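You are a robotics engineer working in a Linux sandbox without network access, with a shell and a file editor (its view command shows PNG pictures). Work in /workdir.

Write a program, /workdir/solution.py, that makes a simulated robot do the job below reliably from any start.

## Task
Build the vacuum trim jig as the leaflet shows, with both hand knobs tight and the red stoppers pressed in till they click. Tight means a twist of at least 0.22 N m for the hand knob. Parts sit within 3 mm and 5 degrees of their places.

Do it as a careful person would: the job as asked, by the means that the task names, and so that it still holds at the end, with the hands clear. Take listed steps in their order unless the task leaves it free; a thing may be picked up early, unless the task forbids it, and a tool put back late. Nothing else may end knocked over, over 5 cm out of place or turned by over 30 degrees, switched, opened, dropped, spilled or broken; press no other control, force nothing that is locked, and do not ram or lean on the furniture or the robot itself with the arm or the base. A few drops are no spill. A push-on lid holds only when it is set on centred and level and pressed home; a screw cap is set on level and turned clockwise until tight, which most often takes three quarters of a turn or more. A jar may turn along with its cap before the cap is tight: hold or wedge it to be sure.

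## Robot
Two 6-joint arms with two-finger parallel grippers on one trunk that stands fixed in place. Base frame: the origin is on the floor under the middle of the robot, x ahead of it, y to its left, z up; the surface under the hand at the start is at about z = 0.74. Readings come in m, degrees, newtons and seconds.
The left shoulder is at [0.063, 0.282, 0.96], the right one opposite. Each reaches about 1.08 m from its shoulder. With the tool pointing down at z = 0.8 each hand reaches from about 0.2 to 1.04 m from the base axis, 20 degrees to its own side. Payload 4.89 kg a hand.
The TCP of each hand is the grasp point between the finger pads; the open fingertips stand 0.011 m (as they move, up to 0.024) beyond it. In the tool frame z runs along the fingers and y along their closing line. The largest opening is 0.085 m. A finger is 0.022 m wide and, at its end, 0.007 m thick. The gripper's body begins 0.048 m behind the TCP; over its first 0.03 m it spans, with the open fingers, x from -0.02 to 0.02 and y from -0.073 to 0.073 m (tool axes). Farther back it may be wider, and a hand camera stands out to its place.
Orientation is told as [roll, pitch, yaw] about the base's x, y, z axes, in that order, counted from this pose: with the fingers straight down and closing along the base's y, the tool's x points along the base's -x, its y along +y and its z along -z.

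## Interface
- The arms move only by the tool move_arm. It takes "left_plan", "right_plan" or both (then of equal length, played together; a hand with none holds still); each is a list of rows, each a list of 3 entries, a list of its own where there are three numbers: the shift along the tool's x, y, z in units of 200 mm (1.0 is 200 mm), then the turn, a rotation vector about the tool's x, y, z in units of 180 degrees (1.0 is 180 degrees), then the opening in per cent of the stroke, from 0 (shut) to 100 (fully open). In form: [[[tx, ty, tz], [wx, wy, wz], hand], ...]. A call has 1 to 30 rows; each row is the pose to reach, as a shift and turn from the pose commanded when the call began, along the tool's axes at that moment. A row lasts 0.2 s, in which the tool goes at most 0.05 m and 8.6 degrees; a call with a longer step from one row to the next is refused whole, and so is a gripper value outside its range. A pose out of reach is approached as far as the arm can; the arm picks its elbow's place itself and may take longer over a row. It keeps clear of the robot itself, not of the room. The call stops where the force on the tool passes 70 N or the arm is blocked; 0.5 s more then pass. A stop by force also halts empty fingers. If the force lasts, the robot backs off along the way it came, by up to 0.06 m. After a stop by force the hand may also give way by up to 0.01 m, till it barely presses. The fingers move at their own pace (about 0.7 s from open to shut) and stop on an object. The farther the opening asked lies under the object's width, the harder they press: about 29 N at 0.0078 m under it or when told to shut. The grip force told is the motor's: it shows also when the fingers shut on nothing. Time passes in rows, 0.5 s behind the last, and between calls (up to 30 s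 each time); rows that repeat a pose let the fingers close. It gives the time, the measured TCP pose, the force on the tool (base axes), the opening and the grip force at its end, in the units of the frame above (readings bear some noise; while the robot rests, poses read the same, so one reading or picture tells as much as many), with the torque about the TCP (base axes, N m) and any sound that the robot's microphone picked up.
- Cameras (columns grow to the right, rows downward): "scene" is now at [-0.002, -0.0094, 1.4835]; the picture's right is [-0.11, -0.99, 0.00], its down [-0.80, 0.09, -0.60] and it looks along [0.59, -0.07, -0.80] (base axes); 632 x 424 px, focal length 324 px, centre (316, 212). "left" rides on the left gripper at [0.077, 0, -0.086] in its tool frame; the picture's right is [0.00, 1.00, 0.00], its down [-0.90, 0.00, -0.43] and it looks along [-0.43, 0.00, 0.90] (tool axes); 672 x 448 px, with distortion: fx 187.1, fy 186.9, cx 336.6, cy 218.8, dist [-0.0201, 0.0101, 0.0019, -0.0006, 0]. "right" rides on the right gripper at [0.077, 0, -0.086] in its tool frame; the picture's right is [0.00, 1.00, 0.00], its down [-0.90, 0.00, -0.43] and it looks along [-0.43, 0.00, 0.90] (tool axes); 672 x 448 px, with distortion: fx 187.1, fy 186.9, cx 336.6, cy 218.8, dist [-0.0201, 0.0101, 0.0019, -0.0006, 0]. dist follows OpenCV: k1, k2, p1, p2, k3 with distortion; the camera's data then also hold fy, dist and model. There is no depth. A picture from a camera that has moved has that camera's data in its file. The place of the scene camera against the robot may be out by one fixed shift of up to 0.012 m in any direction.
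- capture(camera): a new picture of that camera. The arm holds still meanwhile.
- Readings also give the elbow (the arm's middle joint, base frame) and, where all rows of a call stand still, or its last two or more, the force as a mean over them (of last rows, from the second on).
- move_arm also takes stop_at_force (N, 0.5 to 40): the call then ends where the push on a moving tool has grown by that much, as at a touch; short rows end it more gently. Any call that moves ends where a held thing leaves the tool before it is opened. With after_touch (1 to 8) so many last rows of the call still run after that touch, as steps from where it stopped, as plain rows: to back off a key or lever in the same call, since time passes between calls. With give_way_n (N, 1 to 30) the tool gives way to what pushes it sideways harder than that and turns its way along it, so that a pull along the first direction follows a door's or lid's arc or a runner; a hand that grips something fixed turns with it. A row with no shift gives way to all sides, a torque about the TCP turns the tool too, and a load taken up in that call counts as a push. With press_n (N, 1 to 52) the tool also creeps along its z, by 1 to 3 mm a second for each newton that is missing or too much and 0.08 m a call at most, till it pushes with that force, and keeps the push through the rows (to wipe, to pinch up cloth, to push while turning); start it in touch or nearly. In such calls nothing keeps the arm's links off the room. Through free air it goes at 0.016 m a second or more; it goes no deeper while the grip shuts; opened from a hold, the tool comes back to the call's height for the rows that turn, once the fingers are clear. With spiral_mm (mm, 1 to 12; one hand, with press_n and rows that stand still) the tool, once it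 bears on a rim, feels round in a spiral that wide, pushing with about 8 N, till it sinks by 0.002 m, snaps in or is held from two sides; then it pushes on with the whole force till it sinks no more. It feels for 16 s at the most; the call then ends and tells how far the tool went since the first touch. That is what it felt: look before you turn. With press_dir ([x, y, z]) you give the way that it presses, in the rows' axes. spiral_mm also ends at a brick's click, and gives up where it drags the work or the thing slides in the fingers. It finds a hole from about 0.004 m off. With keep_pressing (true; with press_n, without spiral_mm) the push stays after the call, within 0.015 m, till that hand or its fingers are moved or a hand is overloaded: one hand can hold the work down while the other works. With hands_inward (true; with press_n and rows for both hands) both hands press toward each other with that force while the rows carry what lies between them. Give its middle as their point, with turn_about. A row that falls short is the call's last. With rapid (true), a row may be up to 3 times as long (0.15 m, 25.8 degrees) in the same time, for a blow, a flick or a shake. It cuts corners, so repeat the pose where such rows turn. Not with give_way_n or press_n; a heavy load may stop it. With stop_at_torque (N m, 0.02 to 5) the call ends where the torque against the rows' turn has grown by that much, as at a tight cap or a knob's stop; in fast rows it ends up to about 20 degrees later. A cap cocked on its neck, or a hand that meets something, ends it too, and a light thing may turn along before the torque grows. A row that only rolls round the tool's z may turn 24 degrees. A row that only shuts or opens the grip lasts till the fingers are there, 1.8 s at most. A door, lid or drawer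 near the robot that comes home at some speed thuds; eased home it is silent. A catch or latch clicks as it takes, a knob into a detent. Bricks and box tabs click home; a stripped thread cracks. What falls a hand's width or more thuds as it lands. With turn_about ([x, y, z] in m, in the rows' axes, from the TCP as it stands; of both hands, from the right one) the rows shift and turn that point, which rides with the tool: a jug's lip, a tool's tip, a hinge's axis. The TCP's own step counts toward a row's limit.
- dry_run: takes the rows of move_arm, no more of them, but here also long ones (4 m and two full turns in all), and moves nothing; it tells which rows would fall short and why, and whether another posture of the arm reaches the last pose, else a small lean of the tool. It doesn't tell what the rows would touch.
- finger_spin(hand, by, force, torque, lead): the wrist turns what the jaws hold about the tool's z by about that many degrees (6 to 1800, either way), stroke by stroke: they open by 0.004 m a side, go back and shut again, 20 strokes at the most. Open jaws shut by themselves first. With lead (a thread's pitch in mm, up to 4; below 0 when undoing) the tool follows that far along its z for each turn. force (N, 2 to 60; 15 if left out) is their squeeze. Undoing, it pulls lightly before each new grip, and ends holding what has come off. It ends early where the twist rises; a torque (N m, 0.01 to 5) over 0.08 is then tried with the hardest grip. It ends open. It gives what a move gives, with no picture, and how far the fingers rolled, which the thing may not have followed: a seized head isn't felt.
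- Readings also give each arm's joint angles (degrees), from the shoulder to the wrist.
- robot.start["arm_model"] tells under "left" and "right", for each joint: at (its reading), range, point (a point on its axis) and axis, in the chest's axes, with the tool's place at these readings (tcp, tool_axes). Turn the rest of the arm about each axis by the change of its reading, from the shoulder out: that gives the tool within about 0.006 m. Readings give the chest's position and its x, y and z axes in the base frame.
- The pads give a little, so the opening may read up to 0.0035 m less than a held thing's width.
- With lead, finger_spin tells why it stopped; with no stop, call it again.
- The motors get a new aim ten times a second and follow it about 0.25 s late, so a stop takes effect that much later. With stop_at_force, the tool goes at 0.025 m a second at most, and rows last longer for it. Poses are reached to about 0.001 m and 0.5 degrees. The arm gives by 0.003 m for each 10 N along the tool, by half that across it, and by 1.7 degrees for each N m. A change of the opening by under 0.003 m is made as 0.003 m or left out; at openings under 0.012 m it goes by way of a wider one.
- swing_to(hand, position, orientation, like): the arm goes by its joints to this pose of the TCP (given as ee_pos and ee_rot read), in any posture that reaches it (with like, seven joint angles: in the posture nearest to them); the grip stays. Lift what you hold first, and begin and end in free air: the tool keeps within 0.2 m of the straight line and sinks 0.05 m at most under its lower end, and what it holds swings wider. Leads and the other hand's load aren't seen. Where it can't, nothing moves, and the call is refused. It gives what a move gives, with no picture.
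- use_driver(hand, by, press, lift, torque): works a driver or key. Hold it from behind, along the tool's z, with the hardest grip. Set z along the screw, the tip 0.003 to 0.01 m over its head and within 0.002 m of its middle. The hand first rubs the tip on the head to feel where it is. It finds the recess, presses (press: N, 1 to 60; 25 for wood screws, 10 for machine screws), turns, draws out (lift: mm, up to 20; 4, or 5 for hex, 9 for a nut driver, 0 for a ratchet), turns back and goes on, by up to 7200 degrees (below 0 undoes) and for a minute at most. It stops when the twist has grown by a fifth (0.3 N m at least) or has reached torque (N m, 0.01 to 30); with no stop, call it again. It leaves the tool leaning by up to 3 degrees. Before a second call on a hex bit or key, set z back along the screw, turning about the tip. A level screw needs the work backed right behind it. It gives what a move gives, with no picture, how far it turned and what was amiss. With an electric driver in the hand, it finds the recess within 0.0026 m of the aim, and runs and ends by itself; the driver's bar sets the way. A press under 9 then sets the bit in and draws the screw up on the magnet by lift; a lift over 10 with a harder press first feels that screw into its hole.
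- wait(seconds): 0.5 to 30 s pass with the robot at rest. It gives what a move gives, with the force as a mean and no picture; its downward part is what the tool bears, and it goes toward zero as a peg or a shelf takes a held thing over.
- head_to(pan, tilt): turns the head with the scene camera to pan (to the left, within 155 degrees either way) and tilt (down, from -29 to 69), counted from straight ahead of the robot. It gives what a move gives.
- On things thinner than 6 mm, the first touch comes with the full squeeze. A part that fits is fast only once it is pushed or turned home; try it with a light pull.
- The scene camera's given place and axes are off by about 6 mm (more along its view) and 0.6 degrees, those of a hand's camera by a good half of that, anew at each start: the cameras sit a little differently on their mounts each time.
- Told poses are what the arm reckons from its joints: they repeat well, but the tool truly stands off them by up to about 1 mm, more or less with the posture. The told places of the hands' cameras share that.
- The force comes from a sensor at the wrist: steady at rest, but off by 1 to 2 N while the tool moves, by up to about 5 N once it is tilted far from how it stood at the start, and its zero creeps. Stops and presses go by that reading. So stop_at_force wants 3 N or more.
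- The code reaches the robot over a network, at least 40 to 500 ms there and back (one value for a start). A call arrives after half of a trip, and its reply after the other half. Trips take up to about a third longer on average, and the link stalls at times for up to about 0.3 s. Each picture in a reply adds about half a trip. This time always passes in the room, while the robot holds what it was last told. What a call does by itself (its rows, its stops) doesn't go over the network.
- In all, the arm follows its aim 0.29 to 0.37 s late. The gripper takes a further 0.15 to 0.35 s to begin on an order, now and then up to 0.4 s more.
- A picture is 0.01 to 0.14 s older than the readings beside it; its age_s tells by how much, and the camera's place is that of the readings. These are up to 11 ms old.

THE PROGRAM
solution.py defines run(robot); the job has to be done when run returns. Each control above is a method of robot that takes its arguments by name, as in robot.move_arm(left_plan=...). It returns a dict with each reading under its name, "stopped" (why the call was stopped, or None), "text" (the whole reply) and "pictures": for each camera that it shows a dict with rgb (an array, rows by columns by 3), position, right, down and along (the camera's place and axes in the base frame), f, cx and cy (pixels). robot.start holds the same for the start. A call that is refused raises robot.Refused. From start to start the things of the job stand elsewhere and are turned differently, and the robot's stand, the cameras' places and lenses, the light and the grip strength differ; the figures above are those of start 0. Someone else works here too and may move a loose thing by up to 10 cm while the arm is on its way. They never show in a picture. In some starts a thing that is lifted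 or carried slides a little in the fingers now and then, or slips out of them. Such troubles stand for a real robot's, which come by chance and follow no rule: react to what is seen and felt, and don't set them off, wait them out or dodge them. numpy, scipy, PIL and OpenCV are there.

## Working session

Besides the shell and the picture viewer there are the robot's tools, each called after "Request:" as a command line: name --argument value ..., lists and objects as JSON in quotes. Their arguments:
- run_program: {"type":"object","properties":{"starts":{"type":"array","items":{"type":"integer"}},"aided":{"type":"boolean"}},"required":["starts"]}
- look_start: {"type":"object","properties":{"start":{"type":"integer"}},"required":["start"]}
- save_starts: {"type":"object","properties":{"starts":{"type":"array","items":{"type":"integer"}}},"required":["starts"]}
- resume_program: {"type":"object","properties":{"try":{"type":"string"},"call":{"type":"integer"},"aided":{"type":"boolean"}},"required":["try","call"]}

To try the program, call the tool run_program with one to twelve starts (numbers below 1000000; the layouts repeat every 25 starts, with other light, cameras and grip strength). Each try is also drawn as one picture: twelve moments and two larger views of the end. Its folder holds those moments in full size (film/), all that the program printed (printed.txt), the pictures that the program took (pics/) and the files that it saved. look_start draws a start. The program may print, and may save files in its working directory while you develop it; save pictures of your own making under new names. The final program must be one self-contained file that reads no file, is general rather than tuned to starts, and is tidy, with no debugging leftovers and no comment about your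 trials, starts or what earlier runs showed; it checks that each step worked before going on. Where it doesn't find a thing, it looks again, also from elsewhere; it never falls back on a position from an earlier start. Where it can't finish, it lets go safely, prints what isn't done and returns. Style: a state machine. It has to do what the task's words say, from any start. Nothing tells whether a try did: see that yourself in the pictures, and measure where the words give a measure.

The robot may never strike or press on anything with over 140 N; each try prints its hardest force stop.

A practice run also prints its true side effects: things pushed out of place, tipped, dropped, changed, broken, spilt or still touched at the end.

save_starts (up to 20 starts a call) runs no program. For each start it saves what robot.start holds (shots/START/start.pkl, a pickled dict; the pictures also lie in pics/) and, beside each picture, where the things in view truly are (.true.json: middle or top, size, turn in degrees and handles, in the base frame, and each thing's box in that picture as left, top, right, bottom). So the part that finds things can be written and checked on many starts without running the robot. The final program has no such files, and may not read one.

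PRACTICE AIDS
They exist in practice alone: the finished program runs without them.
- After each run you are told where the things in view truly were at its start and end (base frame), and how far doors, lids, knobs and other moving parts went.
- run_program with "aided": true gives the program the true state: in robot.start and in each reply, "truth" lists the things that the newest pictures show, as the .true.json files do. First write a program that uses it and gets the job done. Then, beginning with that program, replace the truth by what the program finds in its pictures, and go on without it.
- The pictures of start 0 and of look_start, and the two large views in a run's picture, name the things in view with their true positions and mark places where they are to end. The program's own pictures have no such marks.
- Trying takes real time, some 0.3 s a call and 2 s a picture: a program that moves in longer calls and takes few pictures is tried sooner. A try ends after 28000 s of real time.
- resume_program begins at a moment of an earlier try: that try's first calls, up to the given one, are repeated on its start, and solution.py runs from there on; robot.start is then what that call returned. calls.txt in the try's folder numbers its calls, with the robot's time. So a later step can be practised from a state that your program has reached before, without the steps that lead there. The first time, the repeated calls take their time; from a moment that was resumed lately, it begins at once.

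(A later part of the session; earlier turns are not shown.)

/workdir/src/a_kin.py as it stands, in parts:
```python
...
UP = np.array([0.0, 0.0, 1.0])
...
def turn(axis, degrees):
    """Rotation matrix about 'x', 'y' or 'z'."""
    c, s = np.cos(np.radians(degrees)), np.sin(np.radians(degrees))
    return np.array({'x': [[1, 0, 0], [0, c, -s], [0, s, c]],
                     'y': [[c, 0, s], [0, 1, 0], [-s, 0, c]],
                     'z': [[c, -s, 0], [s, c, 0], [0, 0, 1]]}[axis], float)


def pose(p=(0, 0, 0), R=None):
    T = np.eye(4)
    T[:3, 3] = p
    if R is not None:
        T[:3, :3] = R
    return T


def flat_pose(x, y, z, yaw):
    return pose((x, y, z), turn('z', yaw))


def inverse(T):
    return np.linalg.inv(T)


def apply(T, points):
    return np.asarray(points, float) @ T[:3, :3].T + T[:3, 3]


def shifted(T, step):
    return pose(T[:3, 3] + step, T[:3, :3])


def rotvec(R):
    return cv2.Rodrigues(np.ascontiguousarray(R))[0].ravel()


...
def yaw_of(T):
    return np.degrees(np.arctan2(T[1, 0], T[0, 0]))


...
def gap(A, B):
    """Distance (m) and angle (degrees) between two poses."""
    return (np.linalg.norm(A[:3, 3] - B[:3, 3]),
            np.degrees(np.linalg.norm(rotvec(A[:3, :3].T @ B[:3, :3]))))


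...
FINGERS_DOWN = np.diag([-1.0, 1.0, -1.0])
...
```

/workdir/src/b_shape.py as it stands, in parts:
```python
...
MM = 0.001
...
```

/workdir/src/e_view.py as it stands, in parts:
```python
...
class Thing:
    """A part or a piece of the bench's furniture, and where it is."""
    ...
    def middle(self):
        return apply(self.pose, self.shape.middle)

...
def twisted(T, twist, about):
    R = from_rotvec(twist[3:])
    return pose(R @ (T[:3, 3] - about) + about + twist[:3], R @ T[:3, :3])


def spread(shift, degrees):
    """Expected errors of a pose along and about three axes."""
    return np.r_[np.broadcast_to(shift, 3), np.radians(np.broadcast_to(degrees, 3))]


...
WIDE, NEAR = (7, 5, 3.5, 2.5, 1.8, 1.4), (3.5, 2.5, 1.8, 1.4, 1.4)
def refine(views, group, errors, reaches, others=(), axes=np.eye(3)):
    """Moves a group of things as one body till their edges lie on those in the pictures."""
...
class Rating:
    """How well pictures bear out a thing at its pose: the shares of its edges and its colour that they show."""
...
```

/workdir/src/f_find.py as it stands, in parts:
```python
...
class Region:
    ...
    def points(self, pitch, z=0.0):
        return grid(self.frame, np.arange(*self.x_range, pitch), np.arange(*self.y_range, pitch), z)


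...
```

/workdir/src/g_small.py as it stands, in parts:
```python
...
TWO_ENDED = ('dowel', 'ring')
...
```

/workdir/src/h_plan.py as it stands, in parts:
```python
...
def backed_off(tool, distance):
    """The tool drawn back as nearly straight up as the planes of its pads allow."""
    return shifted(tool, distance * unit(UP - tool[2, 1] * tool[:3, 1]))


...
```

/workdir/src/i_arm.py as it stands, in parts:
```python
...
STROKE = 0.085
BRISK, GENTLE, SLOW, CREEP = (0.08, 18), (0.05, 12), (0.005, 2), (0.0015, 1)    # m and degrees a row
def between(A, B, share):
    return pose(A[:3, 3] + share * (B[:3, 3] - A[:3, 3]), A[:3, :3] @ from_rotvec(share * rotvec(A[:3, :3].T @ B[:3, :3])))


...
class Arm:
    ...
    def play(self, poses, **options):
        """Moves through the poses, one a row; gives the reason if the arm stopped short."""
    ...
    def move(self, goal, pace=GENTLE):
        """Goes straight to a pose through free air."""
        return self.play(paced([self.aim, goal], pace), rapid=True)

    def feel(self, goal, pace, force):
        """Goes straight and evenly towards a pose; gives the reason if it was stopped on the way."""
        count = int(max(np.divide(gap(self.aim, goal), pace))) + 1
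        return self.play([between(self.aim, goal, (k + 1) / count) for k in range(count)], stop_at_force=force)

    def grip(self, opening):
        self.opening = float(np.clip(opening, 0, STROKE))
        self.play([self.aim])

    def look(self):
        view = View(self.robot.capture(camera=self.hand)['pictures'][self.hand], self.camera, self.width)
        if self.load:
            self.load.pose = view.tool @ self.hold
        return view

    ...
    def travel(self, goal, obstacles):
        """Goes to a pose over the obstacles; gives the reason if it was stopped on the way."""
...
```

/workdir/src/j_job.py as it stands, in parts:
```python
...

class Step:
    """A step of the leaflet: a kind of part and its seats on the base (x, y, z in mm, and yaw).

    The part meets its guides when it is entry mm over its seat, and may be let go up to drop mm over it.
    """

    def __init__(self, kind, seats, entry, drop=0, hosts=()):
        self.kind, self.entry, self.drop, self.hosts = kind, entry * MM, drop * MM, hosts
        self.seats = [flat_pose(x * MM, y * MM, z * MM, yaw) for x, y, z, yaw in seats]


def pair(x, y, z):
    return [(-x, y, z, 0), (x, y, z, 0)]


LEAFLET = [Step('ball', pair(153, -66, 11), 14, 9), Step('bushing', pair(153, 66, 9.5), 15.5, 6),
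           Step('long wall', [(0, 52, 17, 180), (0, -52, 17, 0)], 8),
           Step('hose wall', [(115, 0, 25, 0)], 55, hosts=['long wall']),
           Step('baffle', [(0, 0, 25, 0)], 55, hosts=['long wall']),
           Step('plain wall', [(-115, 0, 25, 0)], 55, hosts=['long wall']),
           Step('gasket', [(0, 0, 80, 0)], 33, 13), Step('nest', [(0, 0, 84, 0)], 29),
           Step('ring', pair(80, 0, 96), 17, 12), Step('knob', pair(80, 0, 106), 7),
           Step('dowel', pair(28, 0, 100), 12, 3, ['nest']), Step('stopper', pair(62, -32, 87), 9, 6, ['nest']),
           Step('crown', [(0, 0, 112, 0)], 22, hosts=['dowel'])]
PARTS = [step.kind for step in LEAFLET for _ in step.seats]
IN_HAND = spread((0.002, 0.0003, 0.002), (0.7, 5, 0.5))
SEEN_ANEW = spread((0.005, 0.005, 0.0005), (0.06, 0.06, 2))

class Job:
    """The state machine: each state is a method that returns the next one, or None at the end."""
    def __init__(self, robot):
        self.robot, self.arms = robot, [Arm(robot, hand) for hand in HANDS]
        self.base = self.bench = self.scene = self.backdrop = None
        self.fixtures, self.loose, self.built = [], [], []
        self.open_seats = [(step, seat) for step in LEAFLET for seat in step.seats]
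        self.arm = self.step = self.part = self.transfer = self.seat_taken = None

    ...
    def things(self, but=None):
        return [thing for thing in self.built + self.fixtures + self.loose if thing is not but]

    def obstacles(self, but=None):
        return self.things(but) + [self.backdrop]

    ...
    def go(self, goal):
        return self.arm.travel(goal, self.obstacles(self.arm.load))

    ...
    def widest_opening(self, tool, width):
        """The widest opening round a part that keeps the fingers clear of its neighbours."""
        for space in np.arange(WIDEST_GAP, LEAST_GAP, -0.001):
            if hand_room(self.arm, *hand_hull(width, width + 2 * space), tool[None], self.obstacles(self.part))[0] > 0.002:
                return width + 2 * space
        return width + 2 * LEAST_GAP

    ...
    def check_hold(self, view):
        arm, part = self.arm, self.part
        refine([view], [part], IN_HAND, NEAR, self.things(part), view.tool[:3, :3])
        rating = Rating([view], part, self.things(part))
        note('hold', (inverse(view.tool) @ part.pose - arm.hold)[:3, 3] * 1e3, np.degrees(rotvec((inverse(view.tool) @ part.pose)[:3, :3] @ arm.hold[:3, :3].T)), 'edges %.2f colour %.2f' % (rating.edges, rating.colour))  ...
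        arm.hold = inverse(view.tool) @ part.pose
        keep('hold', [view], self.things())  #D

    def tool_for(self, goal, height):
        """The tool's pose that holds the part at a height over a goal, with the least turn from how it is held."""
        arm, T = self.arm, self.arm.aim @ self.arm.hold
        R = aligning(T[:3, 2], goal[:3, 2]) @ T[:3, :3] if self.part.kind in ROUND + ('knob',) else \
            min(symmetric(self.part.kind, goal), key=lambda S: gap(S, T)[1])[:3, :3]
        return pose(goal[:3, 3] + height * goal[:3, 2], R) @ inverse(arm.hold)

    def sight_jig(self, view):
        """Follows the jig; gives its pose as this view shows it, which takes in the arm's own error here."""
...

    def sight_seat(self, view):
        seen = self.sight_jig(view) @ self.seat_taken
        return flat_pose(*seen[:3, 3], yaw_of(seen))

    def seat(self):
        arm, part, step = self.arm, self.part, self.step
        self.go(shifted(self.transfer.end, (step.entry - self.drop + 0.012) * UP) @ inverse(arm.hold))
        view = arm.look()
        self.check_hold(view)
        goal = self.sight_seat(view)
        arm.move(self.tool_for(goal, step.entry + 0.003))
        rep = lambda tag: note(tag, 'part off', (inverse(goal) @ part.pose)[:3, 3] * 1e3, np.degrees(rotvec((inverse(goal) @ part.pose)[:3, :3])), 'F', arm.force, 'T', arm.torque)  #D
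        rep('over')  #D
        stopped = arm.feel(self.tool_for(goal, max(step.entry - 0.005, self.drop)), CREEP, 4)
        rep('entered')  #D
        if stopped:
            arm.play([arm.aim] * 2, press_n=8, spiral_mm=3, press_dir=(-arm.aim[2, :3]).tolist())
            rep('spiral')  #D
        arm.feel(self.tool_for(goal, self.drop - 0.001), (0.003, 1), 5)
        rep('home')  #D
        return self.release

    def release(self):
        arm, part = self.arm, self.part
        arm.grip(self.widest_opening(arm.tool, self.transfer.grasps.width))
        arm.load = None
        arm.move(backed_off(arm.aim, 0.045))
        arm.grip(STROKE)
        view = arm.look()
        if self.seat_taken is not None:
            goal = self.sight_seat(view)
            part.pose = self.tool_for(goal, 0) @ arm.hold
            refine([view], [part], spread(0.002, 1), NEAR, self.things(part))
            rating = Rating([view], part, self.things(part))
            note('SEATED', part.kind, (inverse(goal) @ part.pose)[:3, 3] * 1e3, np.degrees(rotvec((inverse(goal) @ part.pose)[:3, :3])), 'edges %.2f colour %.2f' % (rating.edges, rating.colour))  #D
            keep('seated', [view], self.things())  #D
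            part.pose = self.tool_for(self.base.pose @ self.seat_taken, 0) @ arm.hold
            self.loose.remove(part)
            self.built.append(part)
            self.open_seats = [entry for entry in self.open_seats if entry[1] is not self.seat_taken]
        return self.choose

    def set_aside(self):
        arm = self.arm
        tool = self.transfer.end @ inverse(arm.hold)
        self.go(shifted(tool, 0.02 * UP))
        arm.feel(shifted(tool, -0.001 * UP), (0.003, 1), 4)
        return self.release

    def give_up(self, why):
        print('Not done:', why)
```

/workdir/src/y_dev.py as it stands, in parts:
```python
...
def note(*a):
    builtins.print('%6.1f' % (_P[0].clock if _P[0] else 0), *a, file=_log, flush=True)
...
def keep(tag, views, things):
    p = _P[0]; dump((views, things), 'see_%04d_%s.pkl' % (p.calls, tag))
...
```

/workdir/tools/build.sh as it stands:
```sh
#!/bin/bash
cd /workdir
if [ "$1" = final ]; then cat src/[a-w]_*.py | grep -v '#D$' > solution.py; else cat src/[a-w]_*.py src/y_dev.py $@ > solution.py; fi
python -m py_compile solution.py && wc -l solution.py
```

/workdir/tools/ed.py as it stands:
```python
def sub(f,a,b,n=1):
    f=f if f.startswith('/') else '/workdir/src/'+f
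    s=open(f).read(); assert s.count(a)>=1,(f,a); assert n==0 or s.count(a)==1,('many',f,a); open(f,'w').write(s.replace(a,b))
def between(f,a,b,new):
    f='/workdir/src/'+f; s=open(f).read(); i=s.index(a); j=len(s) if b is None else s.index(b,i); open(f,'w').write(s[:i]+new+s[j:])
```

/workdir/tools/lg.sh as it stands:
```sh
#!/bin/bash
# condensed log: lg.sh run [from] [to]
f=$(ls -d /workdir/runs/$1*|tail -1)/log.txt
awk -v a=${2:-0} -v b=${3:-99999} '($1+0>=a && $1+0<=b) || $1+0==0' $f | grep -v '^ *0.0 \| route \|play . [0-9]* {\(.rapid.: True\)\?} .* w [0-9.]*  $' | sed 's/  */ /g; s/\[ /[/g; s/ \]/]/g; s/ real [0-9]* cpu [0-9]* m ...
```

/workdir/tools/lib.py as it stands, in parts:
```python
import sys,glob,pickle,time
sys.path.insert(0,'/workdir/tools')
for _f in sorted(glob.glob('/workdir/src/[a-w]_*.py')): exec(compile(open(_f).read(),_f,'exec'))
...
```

```bash
cd /workdir && cat > /tmp/e1.py <<'EOF'
import sys; sys.path.insert(0,'/workdir/tools')
from ed import *
sub('i_arm.py','''    def grip(self, opening):''','''    def settle(self, goal, point, yaw_limit):
        """Comes down to a pose in small steps, each making up for what the joints' friction has left over.

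        What counts is where a point of the load stands, and the yaw if it is off by more than a limit.
        """
        point = apply(self.hold, point)
        self.move(shifted(goal, 0.003 * UP))
        for step in range(9):
            miss = (apply(goal, point) - apply(self.tool, point)) * (1, 1, 0)
            yaw = np.degrees(rotvec(goal[:3, :3] @ self.tool[:3, :3].T)[2])
            note('   settle %.2f %.2f %.2f' % (miss[0] * 1e3, miss[1] * 1e3, yaw))  #D
            patience = 1 + step / 8
            if step and np.linalg.norm(miss) < 0.0003 * patience and abs(yaw) < yaw_limit * patience:
                return
            twist = np.r_[0.8 * miss[:2], max(goal[2, 3] - self.tool[2, 3], -0.001), 0, 0,
                          np.radians(0.7 * yaw) * (abs(yaw) > yaw_limit)]
            self.play([twisted(self.aim, twist, apply(self.tool, point))])

    def lower(self, way, pace, force):
        """Feels straight down by a way; gives the reason if it was stopped."""
        return self.feel(shifted(self.aim, -way * UP), pace, force)

    def grip(self, opening):''')
between('j_job.py','class Step:','PARTS =','''class Step:
    """A step of the leaflet: a kind of part and its seats on the base (x, y, z in mm, and yaw).

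    The part meets its guides when it is entry mm over its seat, and may be let go up to drop mm over it.
    Its hosts are the parts that guide it. It may be turned by play degrees, and goes in leaning by lean degrees.
    """

    def __init__(self, kind, seats, entry, drop=0, hosts=(), play=180, lean=0):
        self.kind, self.entry, self.drop, self.hosts, self.play, self.lean = kind, entry * MM, drop * MM, hosts, play, lean
        self.seats = [flat_pose(x * MM, y * MM, z * MM, yaw) for x, y, z, yaw in seats]


def pair(x, y, z):
    return [(-x, y, z, 0), (x, y, z, 0)]


LEAFLET = [Step('ball', pair(153, -66, 11), 14, 9), Step('bushing', pair(153, 66, 9.5), 15.5, 6),
           Step('long wall', [(0, 52, 17, 180), (0, -52, 17, 0)], 8, play=0.3, lean=0.8),
           Step('hose wall', [(115, 0, 25, 0)], 55, hosts=['long wall'], play=0.3),
           Step('baffle', [(0, 0, 25, 0)], 55, hosts=['long wall'], play=0.3),
           Step('plain wall', [(-115, 0, 25, 0)], 55, hosts=['long wall'], play=0.3),
           Step('gasket', [(0, 0, 80, 0)], 33, 13, play=0.22), Step('nest', [(0, 0, 84, 0)], 29, play=0.22),
           Step('ring', pair(80, 0, 96), 17, 12), Step('knob', pair(80, 0, 106), 7),
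           Step('dowel', pair(28, 0, 100), 12, 3, ['nest']), Step('stopper', pair(62, -32, 87), 9, 6, ['nest']),
           Step('crown', [(0, 0, 112, 0)], 22, hosts=['dowel'], play=0.5)]
''')
sub('j_job.py','''SEEN_ANEW = ''','''IN_SEAT = spread((0.001, 0.001, 0.0003), (0.2, 0.2, 0.5))
TRIAL_OFFSETS = [(0, 0)] * 2 + [(reach * np.cos(a), reach * np.sin(a)) for reach in (0.0007, 0.0014)
                                for a in np.radians((0, 180, 90, 270, 45, 225, 135, 315))]
SEEN_ANEW = ''')
between('j_job.py','    def sight_seat(self, view):','    def set_aside(self):','''    def sight_seat(self, view):
        """The pose that the part is to take, going by the base and by the parts that guide it."""
        seen = self.sight_jig(view)
        jig = flat_pose(*seen[:3, 3], yaw_of(seen))
        goal = flat_pose(*apply(seen, self.seat_taken[:3, 3]), yaw_of(seen @ self.seat_taken))
        planned, actual = [], []
        for host in self.built:
            if host.kind in self.step.hosts:
                meant = jig @ self.seats[host]
                found = Thing(host.kind, seen @ inverse(self.base.pose) @ host.pose)
                refine([view], [found], IN_SEAT, NEAR, self.things(host), found.pose[:3, :3])
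                guide = np.clip(apply(inverse(meant), goal[:3, 3] + self.step.entry * UP),
                                host.shape.corners.min(0), host.shape.corners.max(0))
                planned.append(apply(meant, guide)[:2])
                actual.append(apply(found.pose, guide)[:2])
                note('  host', host.kind, (actual[-1] - planned[-1]) @ jig[:2, :2] * 1e3, 'edges %.2f' % Rating([view], found, self.things(host)).edges)  #D
        if planned:
            lines = [complex(*(points[-1] - points[0])) for points in (actual, planned)]
            goal = twisted(goal, np.r_[np.mean(actual, 0) - np.mean(planned, 0), 0, 0, 0,
                                       np.angle(lines[0] * lines[1].conjugate())], goal[:3, 3])
        return goal

    def height_over(self, goal):
        """How far the highest point of the part's foot stands over its seat."""
        corners = self.part.corners
        foot = corners[(corners - self.part.middle) @ self.part.pose[:3, 2] * np.sign(self.part.pose[2, 2])
                       < -self.part.shape.middle[2] + 0.001]
        return foot[:, 2].max() - goal[2, 3]

    def seat(self):
        self.go(shifted(self.transfer.end, (self.step.entry - self.drop + 0.012) * UP) @ inverse(self.arm.hold))
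        self.offsets = list(TRIAL_OFFSETS)
        return self.aim

    def aim(self):
        arm, part, step = self.arm, self.part, self.step
        view = arm.look()
        self.check_hold(view)
        self.goal = self.sight_seat(view)
        if not self.offsets:
            return self.give_up(f'the {part.kind} does not go in')
        offset = self.goal[:3, :2] @ self.offsets.pop(0)
        lead = np.array([part.shape.corners[:, 0].max() * (step.lean > 0), 0, 0])
        leaning = pose(offset) @ self.goal @ pose(R=turn('y', step.lean))
        tool = self.tool_for(leaning, step.entry + 0.002 + lead[0] * np.radians(step.lean))
        if part.kind in TWO_ENDED and part.pose[2, 2] < 0:
            lead[2] = 2 * part.shape.middle[2]
        arm.settle(tool, lead, step.play)
        return self.insert

    def insert(self):
        arm, part, step, goal = self.arm, self.part, self.step, self.goal
        rep = lambda tag: note(tag, 'part off', (inverse(goal) @ part.pose)[:3, 3] * 1e3, np.degrees(rotvec((inverse(goal) @ part.pose)[:3, :3])), 'F', arm.force, 'T', arm.torque)  #D
        rep('over')  #D
        stopped = arm.lower(self.height_over(goal) - max(step.entry - 0.004, self.drop), CREEP, 4)
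        rep('entered')  #D
        if self.height_over(goal) < step.entry - 0.001:
            arm.lower(part.pose[2, 3] - goal[2, 3] - max(self.drop, 0.0025 * (step.lean > 0)), (0.003, 1), 8)
            rep('home')  #D
            self.check_hold(arm.look())
            note('height %.1f' % (self.height_over(goal) * 1e3))  #D
            if self.height_over(goal) < step.entry - 0.002:
                return self.release
        note('RETRY', part.kind)  #D
        arm.move(shifted(arm.aim, (goal[2, 3] + step.entry + 0.008 - part.corners[:, 2].min()) * UP), SLOW)
        return self.aim

    def release(self):
        arm, part = self.arm, self.part
        arm.grip(self.widest_opening(arm.tool, self.transfer.grasps.width))
        arm.load = None
        arm.move(backed_off(arm.aim, 0.045))
        arm.grip(STROKE)
        return self.choose if self.seat_taken is None else self.verify

    def verify(self):
        arm, part = self.arm, self.part
        view = arm.look()
        goal = self.sight_seat(view)
        part.pose = self.tool_for(goal, 0) @ arm.hold
        refine([view], [part], spread(0.002, 1), NEAR, self.things(part))
        rating = Rating([view], part, self.things(part))
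        note('SEATED', part.kind, (inverse(goal) @ part.pose)[:3, 3] * 1e3, np.degrees(rotvec((inverse(goal) @ part.pose)[:3, :3])), 'edges %.2f colour %.2f' % (rating.edges, rating.colour))  #D
        keep('seated', [view], self.things())  #D
        if not rating.borne_out:
            return self.give_up(f'the {part.kind} is not in its seat')
        part.pose = self.tool_for(self.base.pose @ self.seat_taken, 0) @ arm.hold
        self.loose.remove(part)
        self.built.append(part)
        self.seats[part] = inverse(self.base.pose) @ part.pose
        self.open_seats = [entry for entry in self.open_seats if entry[1] is not self.seat_taken]
        return self.choose

''')
sub('j_job.py',"self.fixtures, self.loose, self.built = [], [], []","self.fixtures, self.loose, self.built, self.views, self.seats = [], [], [], [], {}")
EOF
python /tmp/e1.py && cat > src/x5.py <<'EOF'
_choose=Job.choose
def choose(self):
    if self.open_seats and self.open_seats[0][0].kind==STOP_AT: return None
    return _choose(self)
Job.choose=choose
STOP_AT='gasket'
def patch(job):
    if not hasattr(job,'seats'): job.seats={}
    def new(step): return next(s for s in LEAFLET if s.kind==step.kind)
    def seat(step,T): return None if T is None else min(new(step).seats,key=lambda S:gap(S,T)[0])
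    job.open_seats=[(new(s),seat(s,T)) for s,T in job.open_seats]
    if job.step: job.seat_taken=seat(job.step,job.seat_taken); job.step=new(job.step)
    for a in job.arms:
        home=a.kinematics.tool(np.array([95*a.kinematics.side,0.3,1.05,0,0,0.]))
        if gap(home,a.home)[0]>0.01:
            a.home=home
            if a is not job.arm: a.travel(a.home,job.obstacles())
EOF
tools/build.sh src/x5.py
```

```text
2067 solution.py
```

Request:
resume_program --try "019_start20" --call 163

```text
start 20: the program ran to its end; ended at 501 s after 140 calls; force stops 0; side effects: none; picture: runs/022_start20/film.png
truly, at the start (base frame, m): jig base middle [0.503, 0.15, 0.797], turned -90.0 degrees; long wall middle [0.49, 0.442, 0.771], turned 3.0 degrees; long wall middle [0.52, 0.375, 0.771], turned -4.0 degrees; plain end wall middle [0.333, -0.188, 0.767], turned 107.0 degrees; holed baffle middle [0.582, -0.138, 0.767], turned 68.0 degrees; hose end wall middle [0.402, -0.098, 0.767], turned 178.0 degrees; fiber gasket middle [0.463, 0.556, 0.756], turned 5.0 degrees; resin nest middle [0.499, -0.329, 0.754], turned 169.0 degrees; crown block middle [0.322, -0.098, 0.751], turned -82.0 degrees; dowel pin middle [0.263, 0.09, 0.757], turned 152.0 degrees; spacer ring middle [0.294, 0.445, 0.745], turned 26.0 degrees; tooling ball middle [0.267, 0.249, 0.76], turned -90.0 degrees; flanged bushing middle [0.264, -0.051, 0.752], turned 170.0 degrees; dowel pin middle [0.277, 0.322, 0.757], turned -113.0 degrees; spacer ring middle [0.325, 0.336, 0.745], turned -86.0 degrees; tooling ball middle [0.354, 0.393, 0.76], turned -143.0 degrees
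truly, at the end (base frame, m): jig base middle [0.503, 0.15, 0.797], turned -90.0 degrees; long wall middle [0.555, 0.151, 0.788], turned 90.0 degrees; long wall middle [0.451, 0.151, 0.788], turned -90.0 degrees; plain end wall middle [0.503, 0.265, 0.792], turned 90.0 degrees; holed baffle middle [0.503, 0.151, 0.792], turned 90.0 degrees; hose end wall middle [0.504, 0.025, 0.792], turned -89.0 degrees; fiber gasket middle [0.463, 0.556, 0.756], turned 5.0 degrees; resin nest middle [0.499, -0.329, 0.754], turned 169.0 degrees; crown block middle [0.322, -0.098, 0.751], turned -82.0 degrees; dowel pin middle [0.263, 0.09, 0.757], turned 152.0 degrees; spacer ring middle [0.294, 0.445, 0.745], turned 26.0 degrees; tooling ball middle [0.437, 0.303, 0.771], turned -91.0 degrees; flanged bushing middle [0.569, -0.003, 0.762], turned -153.0 degrees; dowel pin middle [0.277, 0.322, 0.757], turned -113.0 degrees; spacer ring middle [0.325, 0.336, 0.745], turned -86.0 degrees; tooling ball middle [0.437, -0.003, 0.771], turned 159.0 degrees
```

```bash
cd /workdir && sed -i 's/| route \\|/| route \\| settle \\|/' tools/lg.sh && W=170 tools/lg.sh 022 | grep -v "play\|==" | head -150
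```

```text
 280.7 resume /workdir/runs/022_start20 280.7
 280.7 resumed /workdir/runs/020_start20/state_0163_280.7.pkl
 285.3 hold [0.01 -0.03 0.07] [0.03 -0.04 -0.] edges 0.72 colour 0.99
 285.3 base seen [1.34 0.33 0.21] [-0.01 0.02 -0.19] edges 0.80
 288.3 over part off [0.03 -0.63 14.84] [0.03 0.81 0.18] F [0.1 0.1 -1.6] T [-0.01 0.01 0.]
 290.9 entered part off [0.13 -0.23 7.04] [0.03 0.81 0.18] F [0.6 -0.5 -1.8] T [0.09 0.09 0.01]
 290.9 RETRY long wall
 292.7 hold [-0.12 -0.05 0.] [0.07 -0.15 0.02] edges 0.78 colour 1.00
 292.7 base seen [-0.35 -0.31 0.12] [-0.03 0.02 -0.] edges 0.80
 305.3 over part off [0.1 -0.18 11.62] [-0.04 0.65 0.16] F [-0.1 -0.7 -1.6] T [0.1 -0.01 0.]
 307.6 entered part off [0.2 0.03 2.92] [-0.04 0.65 0.06] F [-0.6 -0.4 -1.8] T [0.07 -0.08 0.]
 308.8 home part off [0.2 0.03 2.52] [-0.04 0.65 0.06] F [-0.5 -0.7 -2.2] T [0.1 -0.04 -0.01]
 308.8 hold [-0.09 -0.05 -0.09] [0.07 -0.18 -0.01] edges 0.80 colour 1.00
 308.8 height 3.8
 314.5 base seen [-0.06 0.14 -0.14] [-0.02 0.04 0.03] edges 0.82
 314.5 SEATED long wall [0.29 0.23 0.21] [-0.1 0. 0.13] edges 0.78 colour 0.97
 314.5 plan long wall left cost 0.2 tilts 0 0 w 0.016 seat [0. 52. 17.] drop 0.0
 318.3 fetch long wall moved 0.3 0.0 edges 0.90 colour 0.98
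 326.4 gripped 16.0 for 16.0 35.0
 327.6 hold [0.46 0.01 -0.09] [-0.09 0.25 -0.1] edges 0.90 colour 0.99
 332.6 hold [-0.07 -0. 0.17] [-0. -0. 0.01] edges 0.82 colour 0.99
 332.6 base seen [-0.13 -0.33 -0.] [-0.03 -0.01 0.13] edges 0.64
 335.6 over part off [0.07 -0.03 13.78] [-0.11 0.84 0.15] F [-0.2 -1.1 -1.2] T [0.16 -0.03 0.01]
 337.9 entered part off [-0.13 0.17 7.48] [-0.11 0.84 0.15] F [-1.2 -0.1 -2.1] T [0.04 -0.18 0.01]
 337.9 RETRY long wall
 339.7 hold [-0.47 -0.01 -0.11] [0.05 -0.75 0.02] edges 0.84 colour 0.98
 339.7 base seen [0.13 0.22 0.] [-0.03 -0.01 -0.01] edges 0.68
 348.7 over part off [0.09 -0.52 12.5] [0.24 0.6 0.03] F [-0.1 -0.5 -1.9] T [0.08 -0.01 0.]
 351.0 entered part off [-0.21 0.08 6.9] [0.24 0.7 0.03] F [0.6 -0.7 -2.6] T [0.03 0.1 0.01]
 351.0 RETRY long wall
 352.8 hold [-0.02 -0. 0.01] [-0. -0.01 0.02] edges 0.85 colour 0.99
 352.8 base seen [0.04 -0.31 0.04] [-0.03 -0.01 0.] edges 0.64
 363.2 over part off [1.16 0.37 11.97] [-0.36 1.08 0.02] F [-0.5 -1.5 -2.8] T [0.22 -0.06 0.]
 365.2 entered part off [1.75 0.07 7.85] [-0.26 0.48 0.11] F [0.4 -0.9 -1.3] T [0.15 0.07 -0.01]
 365.2 RETRY long wall
 366.7 hold [-0.43 -0.01 -0.09] [0.02 -0.83 -0.02] edges 0.82 colour 0.98
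 366.7 base seen [0.09 0.33 0.15] [-0.02 -0.01 -0.01] edges 0.66
 369.7 over part off [-0.69 -0.42 13.28] [0.03 1.16 0.14] F [0.1 -0.6 -1.3] T [0.09 0.01 0.]
 372.3 entered part off [-0.59 -0.11 1.97] [0.03 1.06 0.04] F [-1. 0.1 -0.2] T [0.21 -0.03 -0.03]
 373.5 home part off [-0.69 -0.01 2.48] [0.03 1.16 0.04] F [-0.4 -0.7 -1.] T [0.12 -0.02 -0.02]
 373.5 hold [-0.02 -0. -0.05] [-0.01 -0.08 0.07] edges 0.78 colour 0.98
 373.5 height 5.1
 379.2 base seen [-0.19 -0.04 0.03] [-0.04 0.01 0.02] edges 0.77
 379.2 SEATED long wall [0.52 -0.32 0.39] [-0.19 0.02 0.] edges 0.85 colour 0.97
 379.2 plan hose wall left cost 1.0 tilts 10 10 w 0.015 seat [115. 0. 25.] drop 0.0
 384.5 fetch hose wall moved 0.3 0.0 edges 0.79 colour 0.99
 392.4 gripped 14.8 for 15.0 35.0
 393.6 hold [0.91 0.02 -0.1] [-0.1 2.17 -0.07] edges 0.72 colour 0.98
 398.4 hold [-0.12 0.05 0.09] [-0.04 -0.09 0.06] edges 0.68 colour 0.98
 398.4 base seen [-0.37 0.34 0.17] [-0.04 -0. -0.03] edges 0.84
 398.4 host long wall [0.29 0.17] edges 0.80
 398.4 host long wall [-0.28 0.18] edges 0.69
 405.1 over part off [-0.35 -0.16 57.] [-0.18 -0.45 0.18] F [-0.2 -0.1 -0.5] T [0.02 -0.04 0.]
 407.3 entered part off [-0.15 0.14 52.7] [-0.18 -0.45 0.18] F [-0.8 -1.2 0.2] T [0.1 -0.06 -0.02]
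 411.9 home part off [0.45 -0.36 0.85] [-0.28 -0.45 -0.02] F [-2.2 -5.1 1.5] T [0.11 0.05 -0.1]
 411.9 hold [0.11 0.06 0.05] [0.01 0.24 -0.01] edges 0.72 colour 0.98
 411.9 height 1.6
 418.0 base seen [0.06 -0.28 0.34] [-0.06 -0.02 0.04] edges 0.82
 418.0 host long wall [0.14 0.23] edges 0.82
 418.0 host long wall [-0.16 0.25] edges 0.74
 418.0 SEATED hose wall [-0.28 0.21 -0.09] [-0.39 0.08 0.22] edges 0.80 colour 0.98
 418.0 plan baffle left cost 0.3 tilts 0 0 w 0.015 seat [0. 0. 25.] drop 0.0
 420.6 fetch baffle moved 0.4 0.0 edges 0.87 colour 1.00
 428.8 gripped 15.2 for 15.0 34.7
 430.0 hold [-0.48 -0.09 0.95] [0.19 0.08 -0.13] edges 0.85 colour 1.00
 434.5 hold [-0.19 -0.03 0.12] [0.06 -0.12 0.] edges 0.66 colour 1.00
 434.5 base seen [-0.24 0.07 -0.01] [-0.06 -0.02 -0.08] edges 0.74
 434.5 host long wall [0.16 0.32] edges 0.68
 434.5 host long wall [-0.18 0.14] edges 0.71
 447.1 over part off [-0.54 -0.65 57.54] [-0.06 -0.05 -0.08] F [1. -0.2 -0.7] T [0.04 0.14 -0.01]
 449.3 entered part off [0.06 -0.26 51.64] [0.04 -0.05 -0.08] F [0.5 -0.6 -0.4] T [0.01 0.07 0.01]
 453.9 home part off [0.27 0.14 0.84] [0.04 -0.05 -0.18] F [-0.2 -0.1 -0.5] T [-0.05 -0.05 -0.01]
 453.9 hold [0.92 0. -0.78] [-0.02 0.56 0.07] edges 0.89 colour 0.99
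 453.9 height 2.5
 459.4 base seen [0.09 -0.08 -0.03] [-0.06 0. 0.05] edges 0.73
 459.4 host long wall [-0.27 0.18] edges 0.72
 459.4 host long wall [-0.27 0.14] edges 0.80
 459.4 SEATED baffle [-0.29 -0.99 -0.22] [-0.45 -0.03 -0.04] edges 0.92 colour 0.99
 459.4 plan plain wall right cost 1.0 tilts 10 10 w 0.015 seat [-115. 0. 25.] drop 0.0
 467.4 fetch plain wall moved 0.1 0.1 edges 0.94 colour 1.00
 475.1 gripped 14.8 for 15.0 34.8
 476.3 hold [1.72 -0.01 0.47] [0.13 1.64 -0.04] edges 0.93 colour 1.00
 482.1 hold [-0.06 0.01 -0.01] [-0.04 -0.08 -0.01] edges 0.80 colour 1.00
 482.1 base seen [-0.5 0.15 -0.3] [-0.09 -0.02 0.15] edges 0.76
 482.1 host long wall [-0.13 0.2] edges 0.79
 482.1 host long wall [0.45 0.98] edges 0.68
 487.5 over part off [0.34 -0.24 59.25] [0.34 0.11 0.23] F [-0.2 0.5 -0.1] T [-0.06 -0.05 0.03]
 489.7 entered part off [0.43 -0.53 50.5] [0.24 0.01 0.25] F [-0.7 0.9 0.5] T [-0.13 -0.12 0.04]
 494.1 home part off [0.14 -0.8 1.16] [-0.06 0.11 0.23] F [-0.1 0.2 3.1] T [0. 0.12 0.02]
 494.1 hold [0.16 0.01 -0.09] [-0.06 0.29 0.02] edges 0.91 colour 1.00
 494.1 height 2.2
 499.9 base seen [-0.41 0.11 -0.23] [-0.09 0.01 -0.02] edges 0.75
 499.9 host long wall [0.06 0.05] edges 0.85
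 499.9 host long wall [0.25 1.14] edges 0.75
 499.9 SEATED plain wall [0.3 -0.27 -0.1] [-0.23 0.05 -0.15] edges 0.92 colour 1.00
```

```bash
cd /workdir && awk '$1>=285 && $1<=374' runs/022_start20/log.txt | grep "settle\|stop_at\|over\|entered" | sed 's/  */ /g' | cut -c1-150
```

```text
 287.1 settle 0.15 0.77 -0.08
 288.3 settle 0.23 -0.13 -0.18
 288.3 over part off [ 0.03 -0.63 14.84] [0.03 0.81 0.18] F [ 0.1 0.1 -1.6] T [-0.01 0.01 0. ]
 290.9 play l 9 {'stop_at_force': 4} off [-0.38 -0.58 5.89] F [ 0.6 -0.5 -1.8] w 16.0 stopped in row 9 (left hand): FORCE 
 290.9 entered part off [ 0.13 -0.23 7.04] [0.03 0.81 0.18] F [ 0.6 -0.5 -1.8] T [0.09 0.09 0.01]
 294.5 settle 1.24 0.34 0.34
 295.7 settle -0.99 0.14 -0.16
 296.9 settle 0.41 0.44 -0.16
 298.1 settle -0.29 -0.66 -0.16
 299.3 settle -0.29 -0.56 -0.16
 300.5 settle 0.41 0.34 -0.16
 301.7 settle 0.41 0.34 -0.16
 302.9 settle -0.69 0.24 -0.16
 304.1 settle 0.51 -0.46 -0.16
 305.3 over part off [ 0.1 -0.18 11.62] [-0.04 0.65 0.16] F [-0.1 -0.7 -1.6] T [ 0.1 -0.01 0. ]
 307.6 play l 7 {'stop_at_force': 4} off [ 0.02 -0.04 -0.15] F [-0.6 -0.4 -1.8] w 16.0 
 307.6 entered part off [0.2 0.03 2.92] [-0.04 0.65 0.06] F [-0.6 -0.4 -1.8] T [ 0.07 -0.08 0. ]
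 308.8 play l 1 {'stop_at_force': 8} off [ 0.02 -0.04 -0.13] F [-0.5 -0.7 -2.2] w 16.0 
 324.6 play l 7 {'stop_at_force': 6} off [ 1.52 -0.39 -0.34] F [-0.3 -1.1 -0.3] w 29.6 
 334.4 settle -1.11 1.10 0.35
 335.6 settle 0.30 0.10 -0.15
 335.6 over part off [ 0.07 -0.03 13.78] [-0.11 0.84 0.15] F [-0.2 -1.1 -1.2] T [ 0.16 -0.03 0.01]
 337.9 play l 8 {'stop_at_force': 4} off [ 0.06 -1.13 5.37] F [-1.2 -0.1 -2.1] w 16.0 stopped in row 8 (left hand): FORCE 
 337.9 entered part off [-0.13 0.17 7.48] [-0.11 0.84 0.15] F [-1.2 -0.1 -2.1] T [ 0.04 -0.18 0.01]
 341.5 settle 0.85 -0.63 -0.03
 342.7 settle -0.45 0.27 -0.03
 343.9 settle -0.35 -0.83 -0.03
 345.1 settle 0.55 0.47 -0.03
 346.3 settle 0.55 0.47 -0.03
 347.5 settle -0.35 -0.73 -0.03
 348.7 settle -0.45 0.07 -0.03
 348.7 over part off [ 0.09 -0.52 12.5 ] [0.24 0.6 0.03] F [-0.1 -0.5 -1.9] T [ 0.08 -0.01 0. ]
 351.0 play l 7 {'stop_at_force': 4} off [-0.46 0.29 4.65] F [ 0.6 -0.7 -2.6] w 16.0 stopped in row 6 (left hand): FORCE 
 351.0 entered part off [-0.21 0.08 6.9 ] [0.24 0.7 0.03] F [ 0.6 -0.7 -2.6] T [0.03 0.1 0.01]
 354.6 settle -0.50 -0.29 -0.02
 355.8 settle 0.40 -0.29 -0.02
 357.0 settle 0.20 0.71 -0.02
 358.2 settle -0.60 -0.19 -0.02
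 359.4 settle 0.50 -0.09 -0.02
 360.8 settle -0.60 -0.39 -0.02
 362.0 settle 0.20 0.61 -0.02
 363.2 settle 0.40 -0.29 -0.02
 363.2 over part off [ 1.16 0.37 11.97] [-0.36 1.08 0.02] F [-0.5 -1.5 -2.8] T [ 0.22 -0.06 0. ]
 365.2 play l 7 {'stop_at_force': 4} off [-0.02 0.5 7.01] F [ 0.4 -0.9 -1.3] w 16.0 stopped in row 6 (left hand): FORCE 
 365.2 entered part off [1.75 0.07 7.85] [-0.26 0.48 0.11] F [ 0.4 -0.9 -1.3] T [ 0.15 0.07 -0.01]
 368.5 settle -0.41 0.37 0.36
 369.7 settle -0.11 0.17 -0.14
 369.7 over part off [-0.69 -0.42 13.28] [0.03 1.16 0.14] F [ 0.1 -0.6 -1.3] T [0.09 0.01 0. ]
 372.3 play l 8 {'stop_at_force': 4} off [-0.1 -0.1 0.05] F [-1. 0.1 -0.2] w 16.0 
 372.3 entered part off [-0.59 -0.11 1.97] [0.03 1.06 0.04] F [-1. 0.1 -0.2] T [ 0.21 -0.03 -0.03]
 373.5 play l 1 {'stop_at_force': 8} off [-0.2 -0.1 0.03] F [-0.4 -0.7 -1. ] w 16.0 
```

```bash
cd /workdir && sed -n 165,175p runs/022_start20/calls.txt | cut -c1-300; grep " R " runs/021_start20/log.txt | head -16
```

```text
165 285.6 s capture
166 287.1 s move_arm
167 288.3 s move_arm
168 290.9 s move_arm
169 292.7 s move_arm
170 293.1 s capture
171 294.5 s move_arm
172 295.7 s move_arm
173 296.9 s move_arm
174 298.1 s move_arm
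175 299.3 s move_arm
 106.5 R 0.5 plain  (0.2 0.06) -> 0.2 0.06
 117.5 R 0.5 plain  (0.6 0.02) (0.6 0.02) (1.1 0.02) (0.8 0.02) (0.3 0.02) -> 0.2 0.02
 127.8 R 0.5 plain  (0.4 0.12) (0.4 0.12) (0.8 -0.38) (1.1 0.12) (0.7 0.12) -> 0.5 0.12
 138.6 R 0.5 plain  (0.4 0.09) (0.4 0.09) (0.7 0.09) (0.4 -0.41) (1.0 0.09) -> 0.6 0.09
 149.4 R 0.5 plain  (0.6 0.18) (0.5 -0.32) (0.7 0.18) (0.4 0.18) (0.6 -0.32) -> 0.7 0.18
 161.9 R 0.5 kick  (0.8 -0.10) (0.5 -0.10) (0.5 -0.10) (1.0 0.30) (0.4 -0.20) -> 0.4 0.30
 171.7 R 0.5 kick  (0.9 0.17) (0.4 -0.13) (0.4 -0.03) (0.0 -0.03) -> 0.3 -0.03
 179.7 R 0.5 kick  (0.7 -0.05) (0.3 0.05) (0.2 0.05) -> 0.1 0.05
 192.8 R 0.5 kick  (0.5 0.03) (0.5 0.03) (0.6 0.03) (1.1 0.03) (0.3 0.03) -> 0.7 0.03
 206.1 R 0.5 kick  (0.6 -0.06) (0.8 0.04) (0.7 0.04) (0.7 0.04) (1.0 0.04) -> 0.5 0.04
 222.1 R 0.5 kick2  (0.3 0.15) (0.3 -0.25) (0.2 0.25) (0.4 -0.35) (0.4 0.15) -> 0.3 0.15
 236.0 R 0.5 kick2  (0.7 -0.02) (0.3 -0.02) (0.3 -0.02) (0.3 -0.02) (0.2 0.08) -> 0.4 0.08
 252.7 R 0.5 kick2  (0.6 0.15) (0.2 -0.15) (0.4 -0.15) (0.4 -0.15) (0.7 0.35) -> 0.4 -0.15
 260.0 R 0.5 kick2  (0.9 0.00) (0.2 0.00) -> 0.4 0.00
 275.4 R 0.5 kick2  (0.7 0.04) (0.6 0.04) (0.8 0.04) (0.4 0.04) (0.7 0.04) -> 0.5 -0.46
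 285.8 R 0.88 plain  (1.0 0.00) (0.4 0.00) (0.3 0.00) (0.9 0.00) (0.1 0.00) -> 0.4 0.00
```

```bash
cd /workdir && cat > src/x4.py <<'EOF'
def seat(self):
    arm=self.arm; rng=np.random.default_rng(1)
    arm.move(shifted(arm.aim,0.06*UP))
    def rd(tag,G): note('Q',tag,'goal',np.round(G[:3,3]*1e3,2),np.round(Rotation.from_matrix(G[:3,:3]@FINGERS_DOWN).as_euler('xyz',degrees=True),2),'read',np.array(arm.reading[arm.hand+'_ee_pos'])*1e3,np.array(arm.reading[arm.hand+'_ee_rot']))
    G0=arm.aim.copy()
    for k in list(range(1,9))+list(range(7,-3,-1)):
        G=shifted(G0,np.array([0.0003*k,0,0])); arm.play([G]); rd('x',G)
    for k in list(range(1,8))+list(range(6,-2,-1)):
        G=pose(G0[:3,3],turn('z',0.15*k)@G0[:3,:3]); arm.play([G]); rd('yaw',G)
    for k in range(14):
        G=pose(G0[:3,3]+rng.uniform(-.01,.01,3),turn('z',rng.uniform(-4,4))@turn('y',rng.uniform(-2,2))@G0[:3,:3]); arm.play([G,G]); rd('rand',G)
Job.seat=seat
EOF
tools/build.sh src/x5.py src/x4.py
```

```text
2079 solution.py
```

Request:
resume_program --try "019_start20" --call 163

```text
start 20: the program ran to its end; ended at 342 s after 48 calls; force stops 0; side effects: fx side1 is still touched; picture: runs/023_start20/film.png
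truly, at the start (base frame, m): jig base middle [0.503, 0.15, 0.797], turned -90.0 degrees; long wall middle [0.49, 0.442, 0.771], turned 3.0 degrees; long wall middle [0.52, 0.375, 0.771], turned -4.0 degrees; plain end wall middle [0.333, -0.188, 0.767], turned 107.0 degrees; holed baffle middle [0.582, -0.138, 0.767], turned 68.0 degrees; hose end wall middle [0.402, -0.098, 0.767], turned 178.0 degrees; fiber gasket middle [0.463, 0.556, 0.756], turned 5.0 degrees; resin nest middle [0.499, -0.329, 0.754], turned 169.0 degrees; crown block middle [0.322, -0.098, 0.751], turned -82.0 degrees; dowel pin middle [0.263, 0.09, 0.757], turned 152.0 degrees; spacer ring middle [0.294, 0.445, 0.745], turned 26.0 degrees; tooling ball middle [0.267, 0.249, 0.76], turned -90.0 degrees; flanged bushing middle [0.264, -0.051, 0.752], turned 170.0 degrees; dowel pin middle [0.277, 0.322, 0.757], turned -113.0 degrees; spacer ring middle [0.325, 0.336, 0.745], turned -86.0 degrees; tooling ball middle [0.354, 0.393, 0.76], turned -143.0 degrees
truly, at the end (base frame, m): jig base middle [0.503, 0.15, 0.797], turned -90.0 degrees; long wall middle [0.49, 0.442, 0.771], turned 3.0 degrees; long wall middle [0.515, 0.368, 0.864], turned -2.0 degrees; plain end wall middle [0.333, -0.188, 0.767], turned 107.0 degrees; holed baffle middle [0.582, -0.138, 0.767], turned 68.0 degrees; hose end wall middle [0.402, -0.098, 0.767], turned 178.0 degrees; fiber gasket middle [0.463, 0.556, 0.756], turned 5.0 degrees; resin nest middle [0.499, -0.329, 0.754], turned 169.0 degrees; crown block middle [0.322, -0.098, 0.751], turned -82.0 degrees; dowel pin middle [0.263, 0.09, 0.757], turned 152.0 degrees; spacer ring middle [0.294, 0.445, 0.745], turned 26.0 degrees; tooling ball middle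 [0.437, 0.303, 0.771], turned -91.0 degrees; flanged bushing middle [0.569, -0.003, 0.762], turned -153.0 degrees; dowel pin middle [0.277, 0.322, 0.757], turned -113.0 degrees; spacer ring middle [0.325, 0.336, 0.745], turned -86.0 degrees; tooling ball middle [0.437, -0.003, 0.771], turned 159.0 degrees
```

```bash
cd /workdir && grep " Q " runs/023_start20/log.txt | sed 's/  */ /g'
```

```text
 283.5 Q x goal [521.08 374.99 886.24] [ 0. 0. -4.07] read [520.4 374. 886.9] [ 0. -0.1 -4.1]
 284.7 Q x goal [521.38 374.99 886.24] [ 0. 0. -4.07] read [520.4 374. 886.9] [ 0. -0.1 -4.1]
 285.9 Q x goal [521.68 374.99 886.24] [ 0. 0. -4.07] read [521.2 374.3 887.1] [ 0. -0.1 -4.1]
 287.1 Q x goal [521.98 374.99 886.24] [ 0. 0. -4.07] read [521.2 374.3 887. ] [ 0. -0.1 -4.1]
 288.3 Q x goal [522.28 374.99 886.24] [ 0. 0. -4.07] read [521.2 374.3 887. ] [ 0. -0.1 -4.1]
 289.5 Q x goal [522.58 374.99 886.24] [ 0. 0. -4.07] read [522.2 374.4 887. ] [ 0. -0.1 -4.1]
 290.7 Q x goal [522.88 374.99 886.24] [ 0. 0. -4.07] read [522.2 374.4 887. ] [ 0. -0.1 -4.1]
 291.9 Q x goal [523.18 374.99 886.24] [ 0. 0. -4.07] read [522.2 374.4 887. ] [ 0. -0.1 -4.1]
 293.1 Q x goal [522.88 374.99 886.24] [ 0. 0. -4.07] read [522.2 374.4 887. ] [ 0. -0.1 -4.1]
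 294.3 Q x goal [522.58 374.99 886.24] [ 0. 0. -4.07] read [522.2 374.4 887. ] [ 0. -0.1 -4.1]
 295.5 Q x goal [522.28 374.99 886.24] [ 0. 0. -4.07] read [522.2 374.4 887. ] [ 0. -0.1 -4.1]
 296.7 Q x goal [521.98 374.99 886.24] [ 0. 0. -4.07] read [522.2 374.4 887. ] [ 0. -0.1 -4.1]
 297.8 Q x goal [521.68 374.99 886.24] [ 0. 0. -4.07] read [521.2 374.3 886.8] [ 0. -0.1 -4.1]
 299.0 Q x goal [521.38 374.99 886.24] [ 0. 0. -4.07] read [521.4 374.3 887.3] [ 0. -0.1 -4.1]
 300.2 Q x goal [521.08 374.99 886.24] [ 0. 0. -4.07] read [520.6 374.3 886.9] [ 0. -0.1 -4.1]
 301.4 Q x goal [520.78 374.99 886.24] [ 0. 0. -4.07] read [520.5 374.3 886.9] [ 0. -0.1 -4.1]
 302.6 Q x goal [520.48 374.99 886.24] [ 0. 0. -4.07] read [520.5 374.3 886.9] [ 0. -0.1 -4.1]
 303.8 Q x goal [520.18 374.99 886.24] [ 0. 0. -4.07] read [520.5 374.3 886.9] [ 0. -0.1 -4.1]
 305.0 Q yaw goal [520.78 374.99 886.24] [ 0. 0. -3.92] read [520.5 374.3 886.9] [ 0. -0.1 -4.1]
 306.2 Q yaw goal [520.78 374.99 886.24] [ 0. 0. -3.77] read [520.5 374.3 886.9] [ 0. -0.1 -4.1]
 307.4 Q yaw goal [520.78 374.99 886.24] [ 0. 0. -3.62] read [520.5 374.3 887.2] [ 0. -0.1 -3.6]
 308.6 Q yaw goal [520.78 374.99 886.24] [ 0. 0. -3.47] read [520.5 374.3 887. ] [ 0. -0.1 -3.6]
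 309.8 Q yaw goal [520.78 374.99 886.24] [ 0. 0. -3.32] read [520.5 374.3 887. ] [ 0. -0.1 -3.6]
 311.0 Q yaw goal [520.78 374.99 886.24] [ 0. 0. -3.17] read [520.5 374.3 886.7] [ 0. -0.1 -3.1]
 312.2 Q yaw goal [520.78 374.99 886.24] [ 0. 0. -3.02] read [520.6 374.3 887.3] [ 0. -0.1 -3.1]
 313.4 Q yaw goal [520.78 374.99 886.24] [ 0. 0. -3.17] read [520.6 374.3 887.3] [ 0. -0.1 -3.1]
 314.6 Q yaw goal [520.78 374.99 886.24] [ 0. 0. -3.32] read [520.6 374.3 887.3] [ 0. -0.1 -3.1]
 315.8 Q yaw goal [520.78 374.99 886.24] [ 0. 0. -3.47] read [520.6 374.3 886.9] [ 0. -0.1 -3.6]
 317.0 Q yaw goal [520.78 374.99 886.24] [ 0. 0. -3.62] read [520.6 374.3 886.9] [ 0. -0.1 -3.6]
 318.3 Q yaw goal [520.78 374.99 886.24] [ 0. 0. -3.77] read [520.6 374.3 886.9] [ 0. -0.1 -3.6]
 319.5 Q yaw goal [520.78 374.99 886.24] [ 0. 0. -3.92] read [520.6 374.3 887.3] [ 0. -0.1 -4.1]
 320.7 Q yaw goal [520.78 374.99 886.24] [ 0. 0. -4.07] read [520.6 374.3 887. ] [ 0. -0.1 -4.1]
 321.9 Q yaw goal [520.78 374.99 886.24] [ 0. 0. -4.22] read [520.6 374.3 887. ] [ 0. -0.1 -4.1]
 323.3 Q rand goal [521.01 384. 879.12] [ 0.05 -0.75 -0.48] read [520.4 382.9 880.2] [ 0.1 -0.7 -0.7]
 324.7 Q rand goal [519.24 381.54 884.42] [ 0.13 -1.88 -3.67] read [519.3 380.9 884.8] [ 0.1 -2.1 -3.7]
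 326.1 Q rand goal [525.85 375.75 882.83] [ 0.06 -0.78 -1.76] read [525.7 375.3 884.2] [-0.1 -1. -2. ]
 327.5 Q rand goal [519.85 367.67 884.3 ] [ 0.07 -0.95 -6.44] read [519.5 367.1 885.1] [-0.2 -1. -6.4]
 328.9 Q rand goal [525.78 370.59 885.94] [-0.13 1.84 -0.22] read [525.5 370. 886.8] [-0.2 1.9 -0.4]
 330.3 Q rand goal [525.27 375.81 881.77] [-0.13 1.88 -6.79] read [525. 375.1 883. ] [-0.1 1.8 -6.8]
 331.7 Q rand goal [521.1 367.3 888.71] [-0.03 0.45 -1.86] read [521.2 366.7 889.6] [-0.3 0.3 -2.1]
 333.1 Q rand goal [529.12 365.78 886.81] [ 0.12 -1.75 -4.4 ] read [528.6 364.8 888. ] [ 0.2 -1.9 -4.4]
 334.5 Q rand goal [523.6 382.04 888.1 ] [-0.1 1.36 -5.99] read [523.1 381.1 889.5] [-0.1 1.5 -6.2]
 335.9 Q rand goal [520.97 375.2 891.3 ] [-0.09 1.28 -6.89] read [520.6 374.7 892.3] [ 0. 1.1 -7. ]
 337.4 Q rand goal [524.44 380.73 880.07] [ 0.09 -1.23 -1.65] read [523.9 379.4 881.1] [ 0. -1.5 -1.6]
 338.7 Q rand goal [512.41 382.09 893.46] [ 0.01 -0.11 -1.06] read [512.1 381.2 894.3] [-0.2 -0.2 -1.1]
 340.1 Q rand goal [516.26 365.13 889.15] [-0.09 1.34 -2.31] read [515.9 364.3 890. ] [ 0. 1.4 -2.2]
 341.6 Q rand goal [516.41 369.29 889.02] [-0.13 1.85 -1.63] read [516.5 368.3 889.5] [-0.1 1.9 -1.7]
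```

```bash
cd /workdir && cat > src/x4.py <<'EOF'
def seat(self):
    arm=self.arm; rng=np.random.default_rng(1)
    arm.move(shifted(arm.aim,0.06*UP)); G0=arm.aim.copy()
    def err(G):
        T=arm.tool; return np.r_[(T-G)[:3,3]*1e3, np.degrees(rotvec(T[:3,:3]@G[:3,:3].T))]
    for k in range(9):
        G=pose(G0[:3,3]+rng.uniform(-.02,.02,3),turn('z',rng.uniform(-14,14))@turn('y',rng.uniform(-2,2))@G0[:3,:3]); arm.move(G); note('Q move   ',err(G))
        for j in range(5):
            e=err(G)*(j==2); G=shifted(G,-0.003*UP)
            A=pose(arm.aim[:3,3]-0.003*UP-e[:3]*(1,1,0)*MM,arm.aim[:3,:3])
            if k%3==0: arm.play([A])
            elif k%3==1: arm.play([between(arm.aim,A,0.5),A])
            else: arm.feel(A,CREEP,4)
            note('Q',k%3,'corr' if j==2 else 'down ',err(G))
Job.seat=seat
EOF
tools/build.sh src/x5.py src/x4.py
```

```text
2082 solution.py
```

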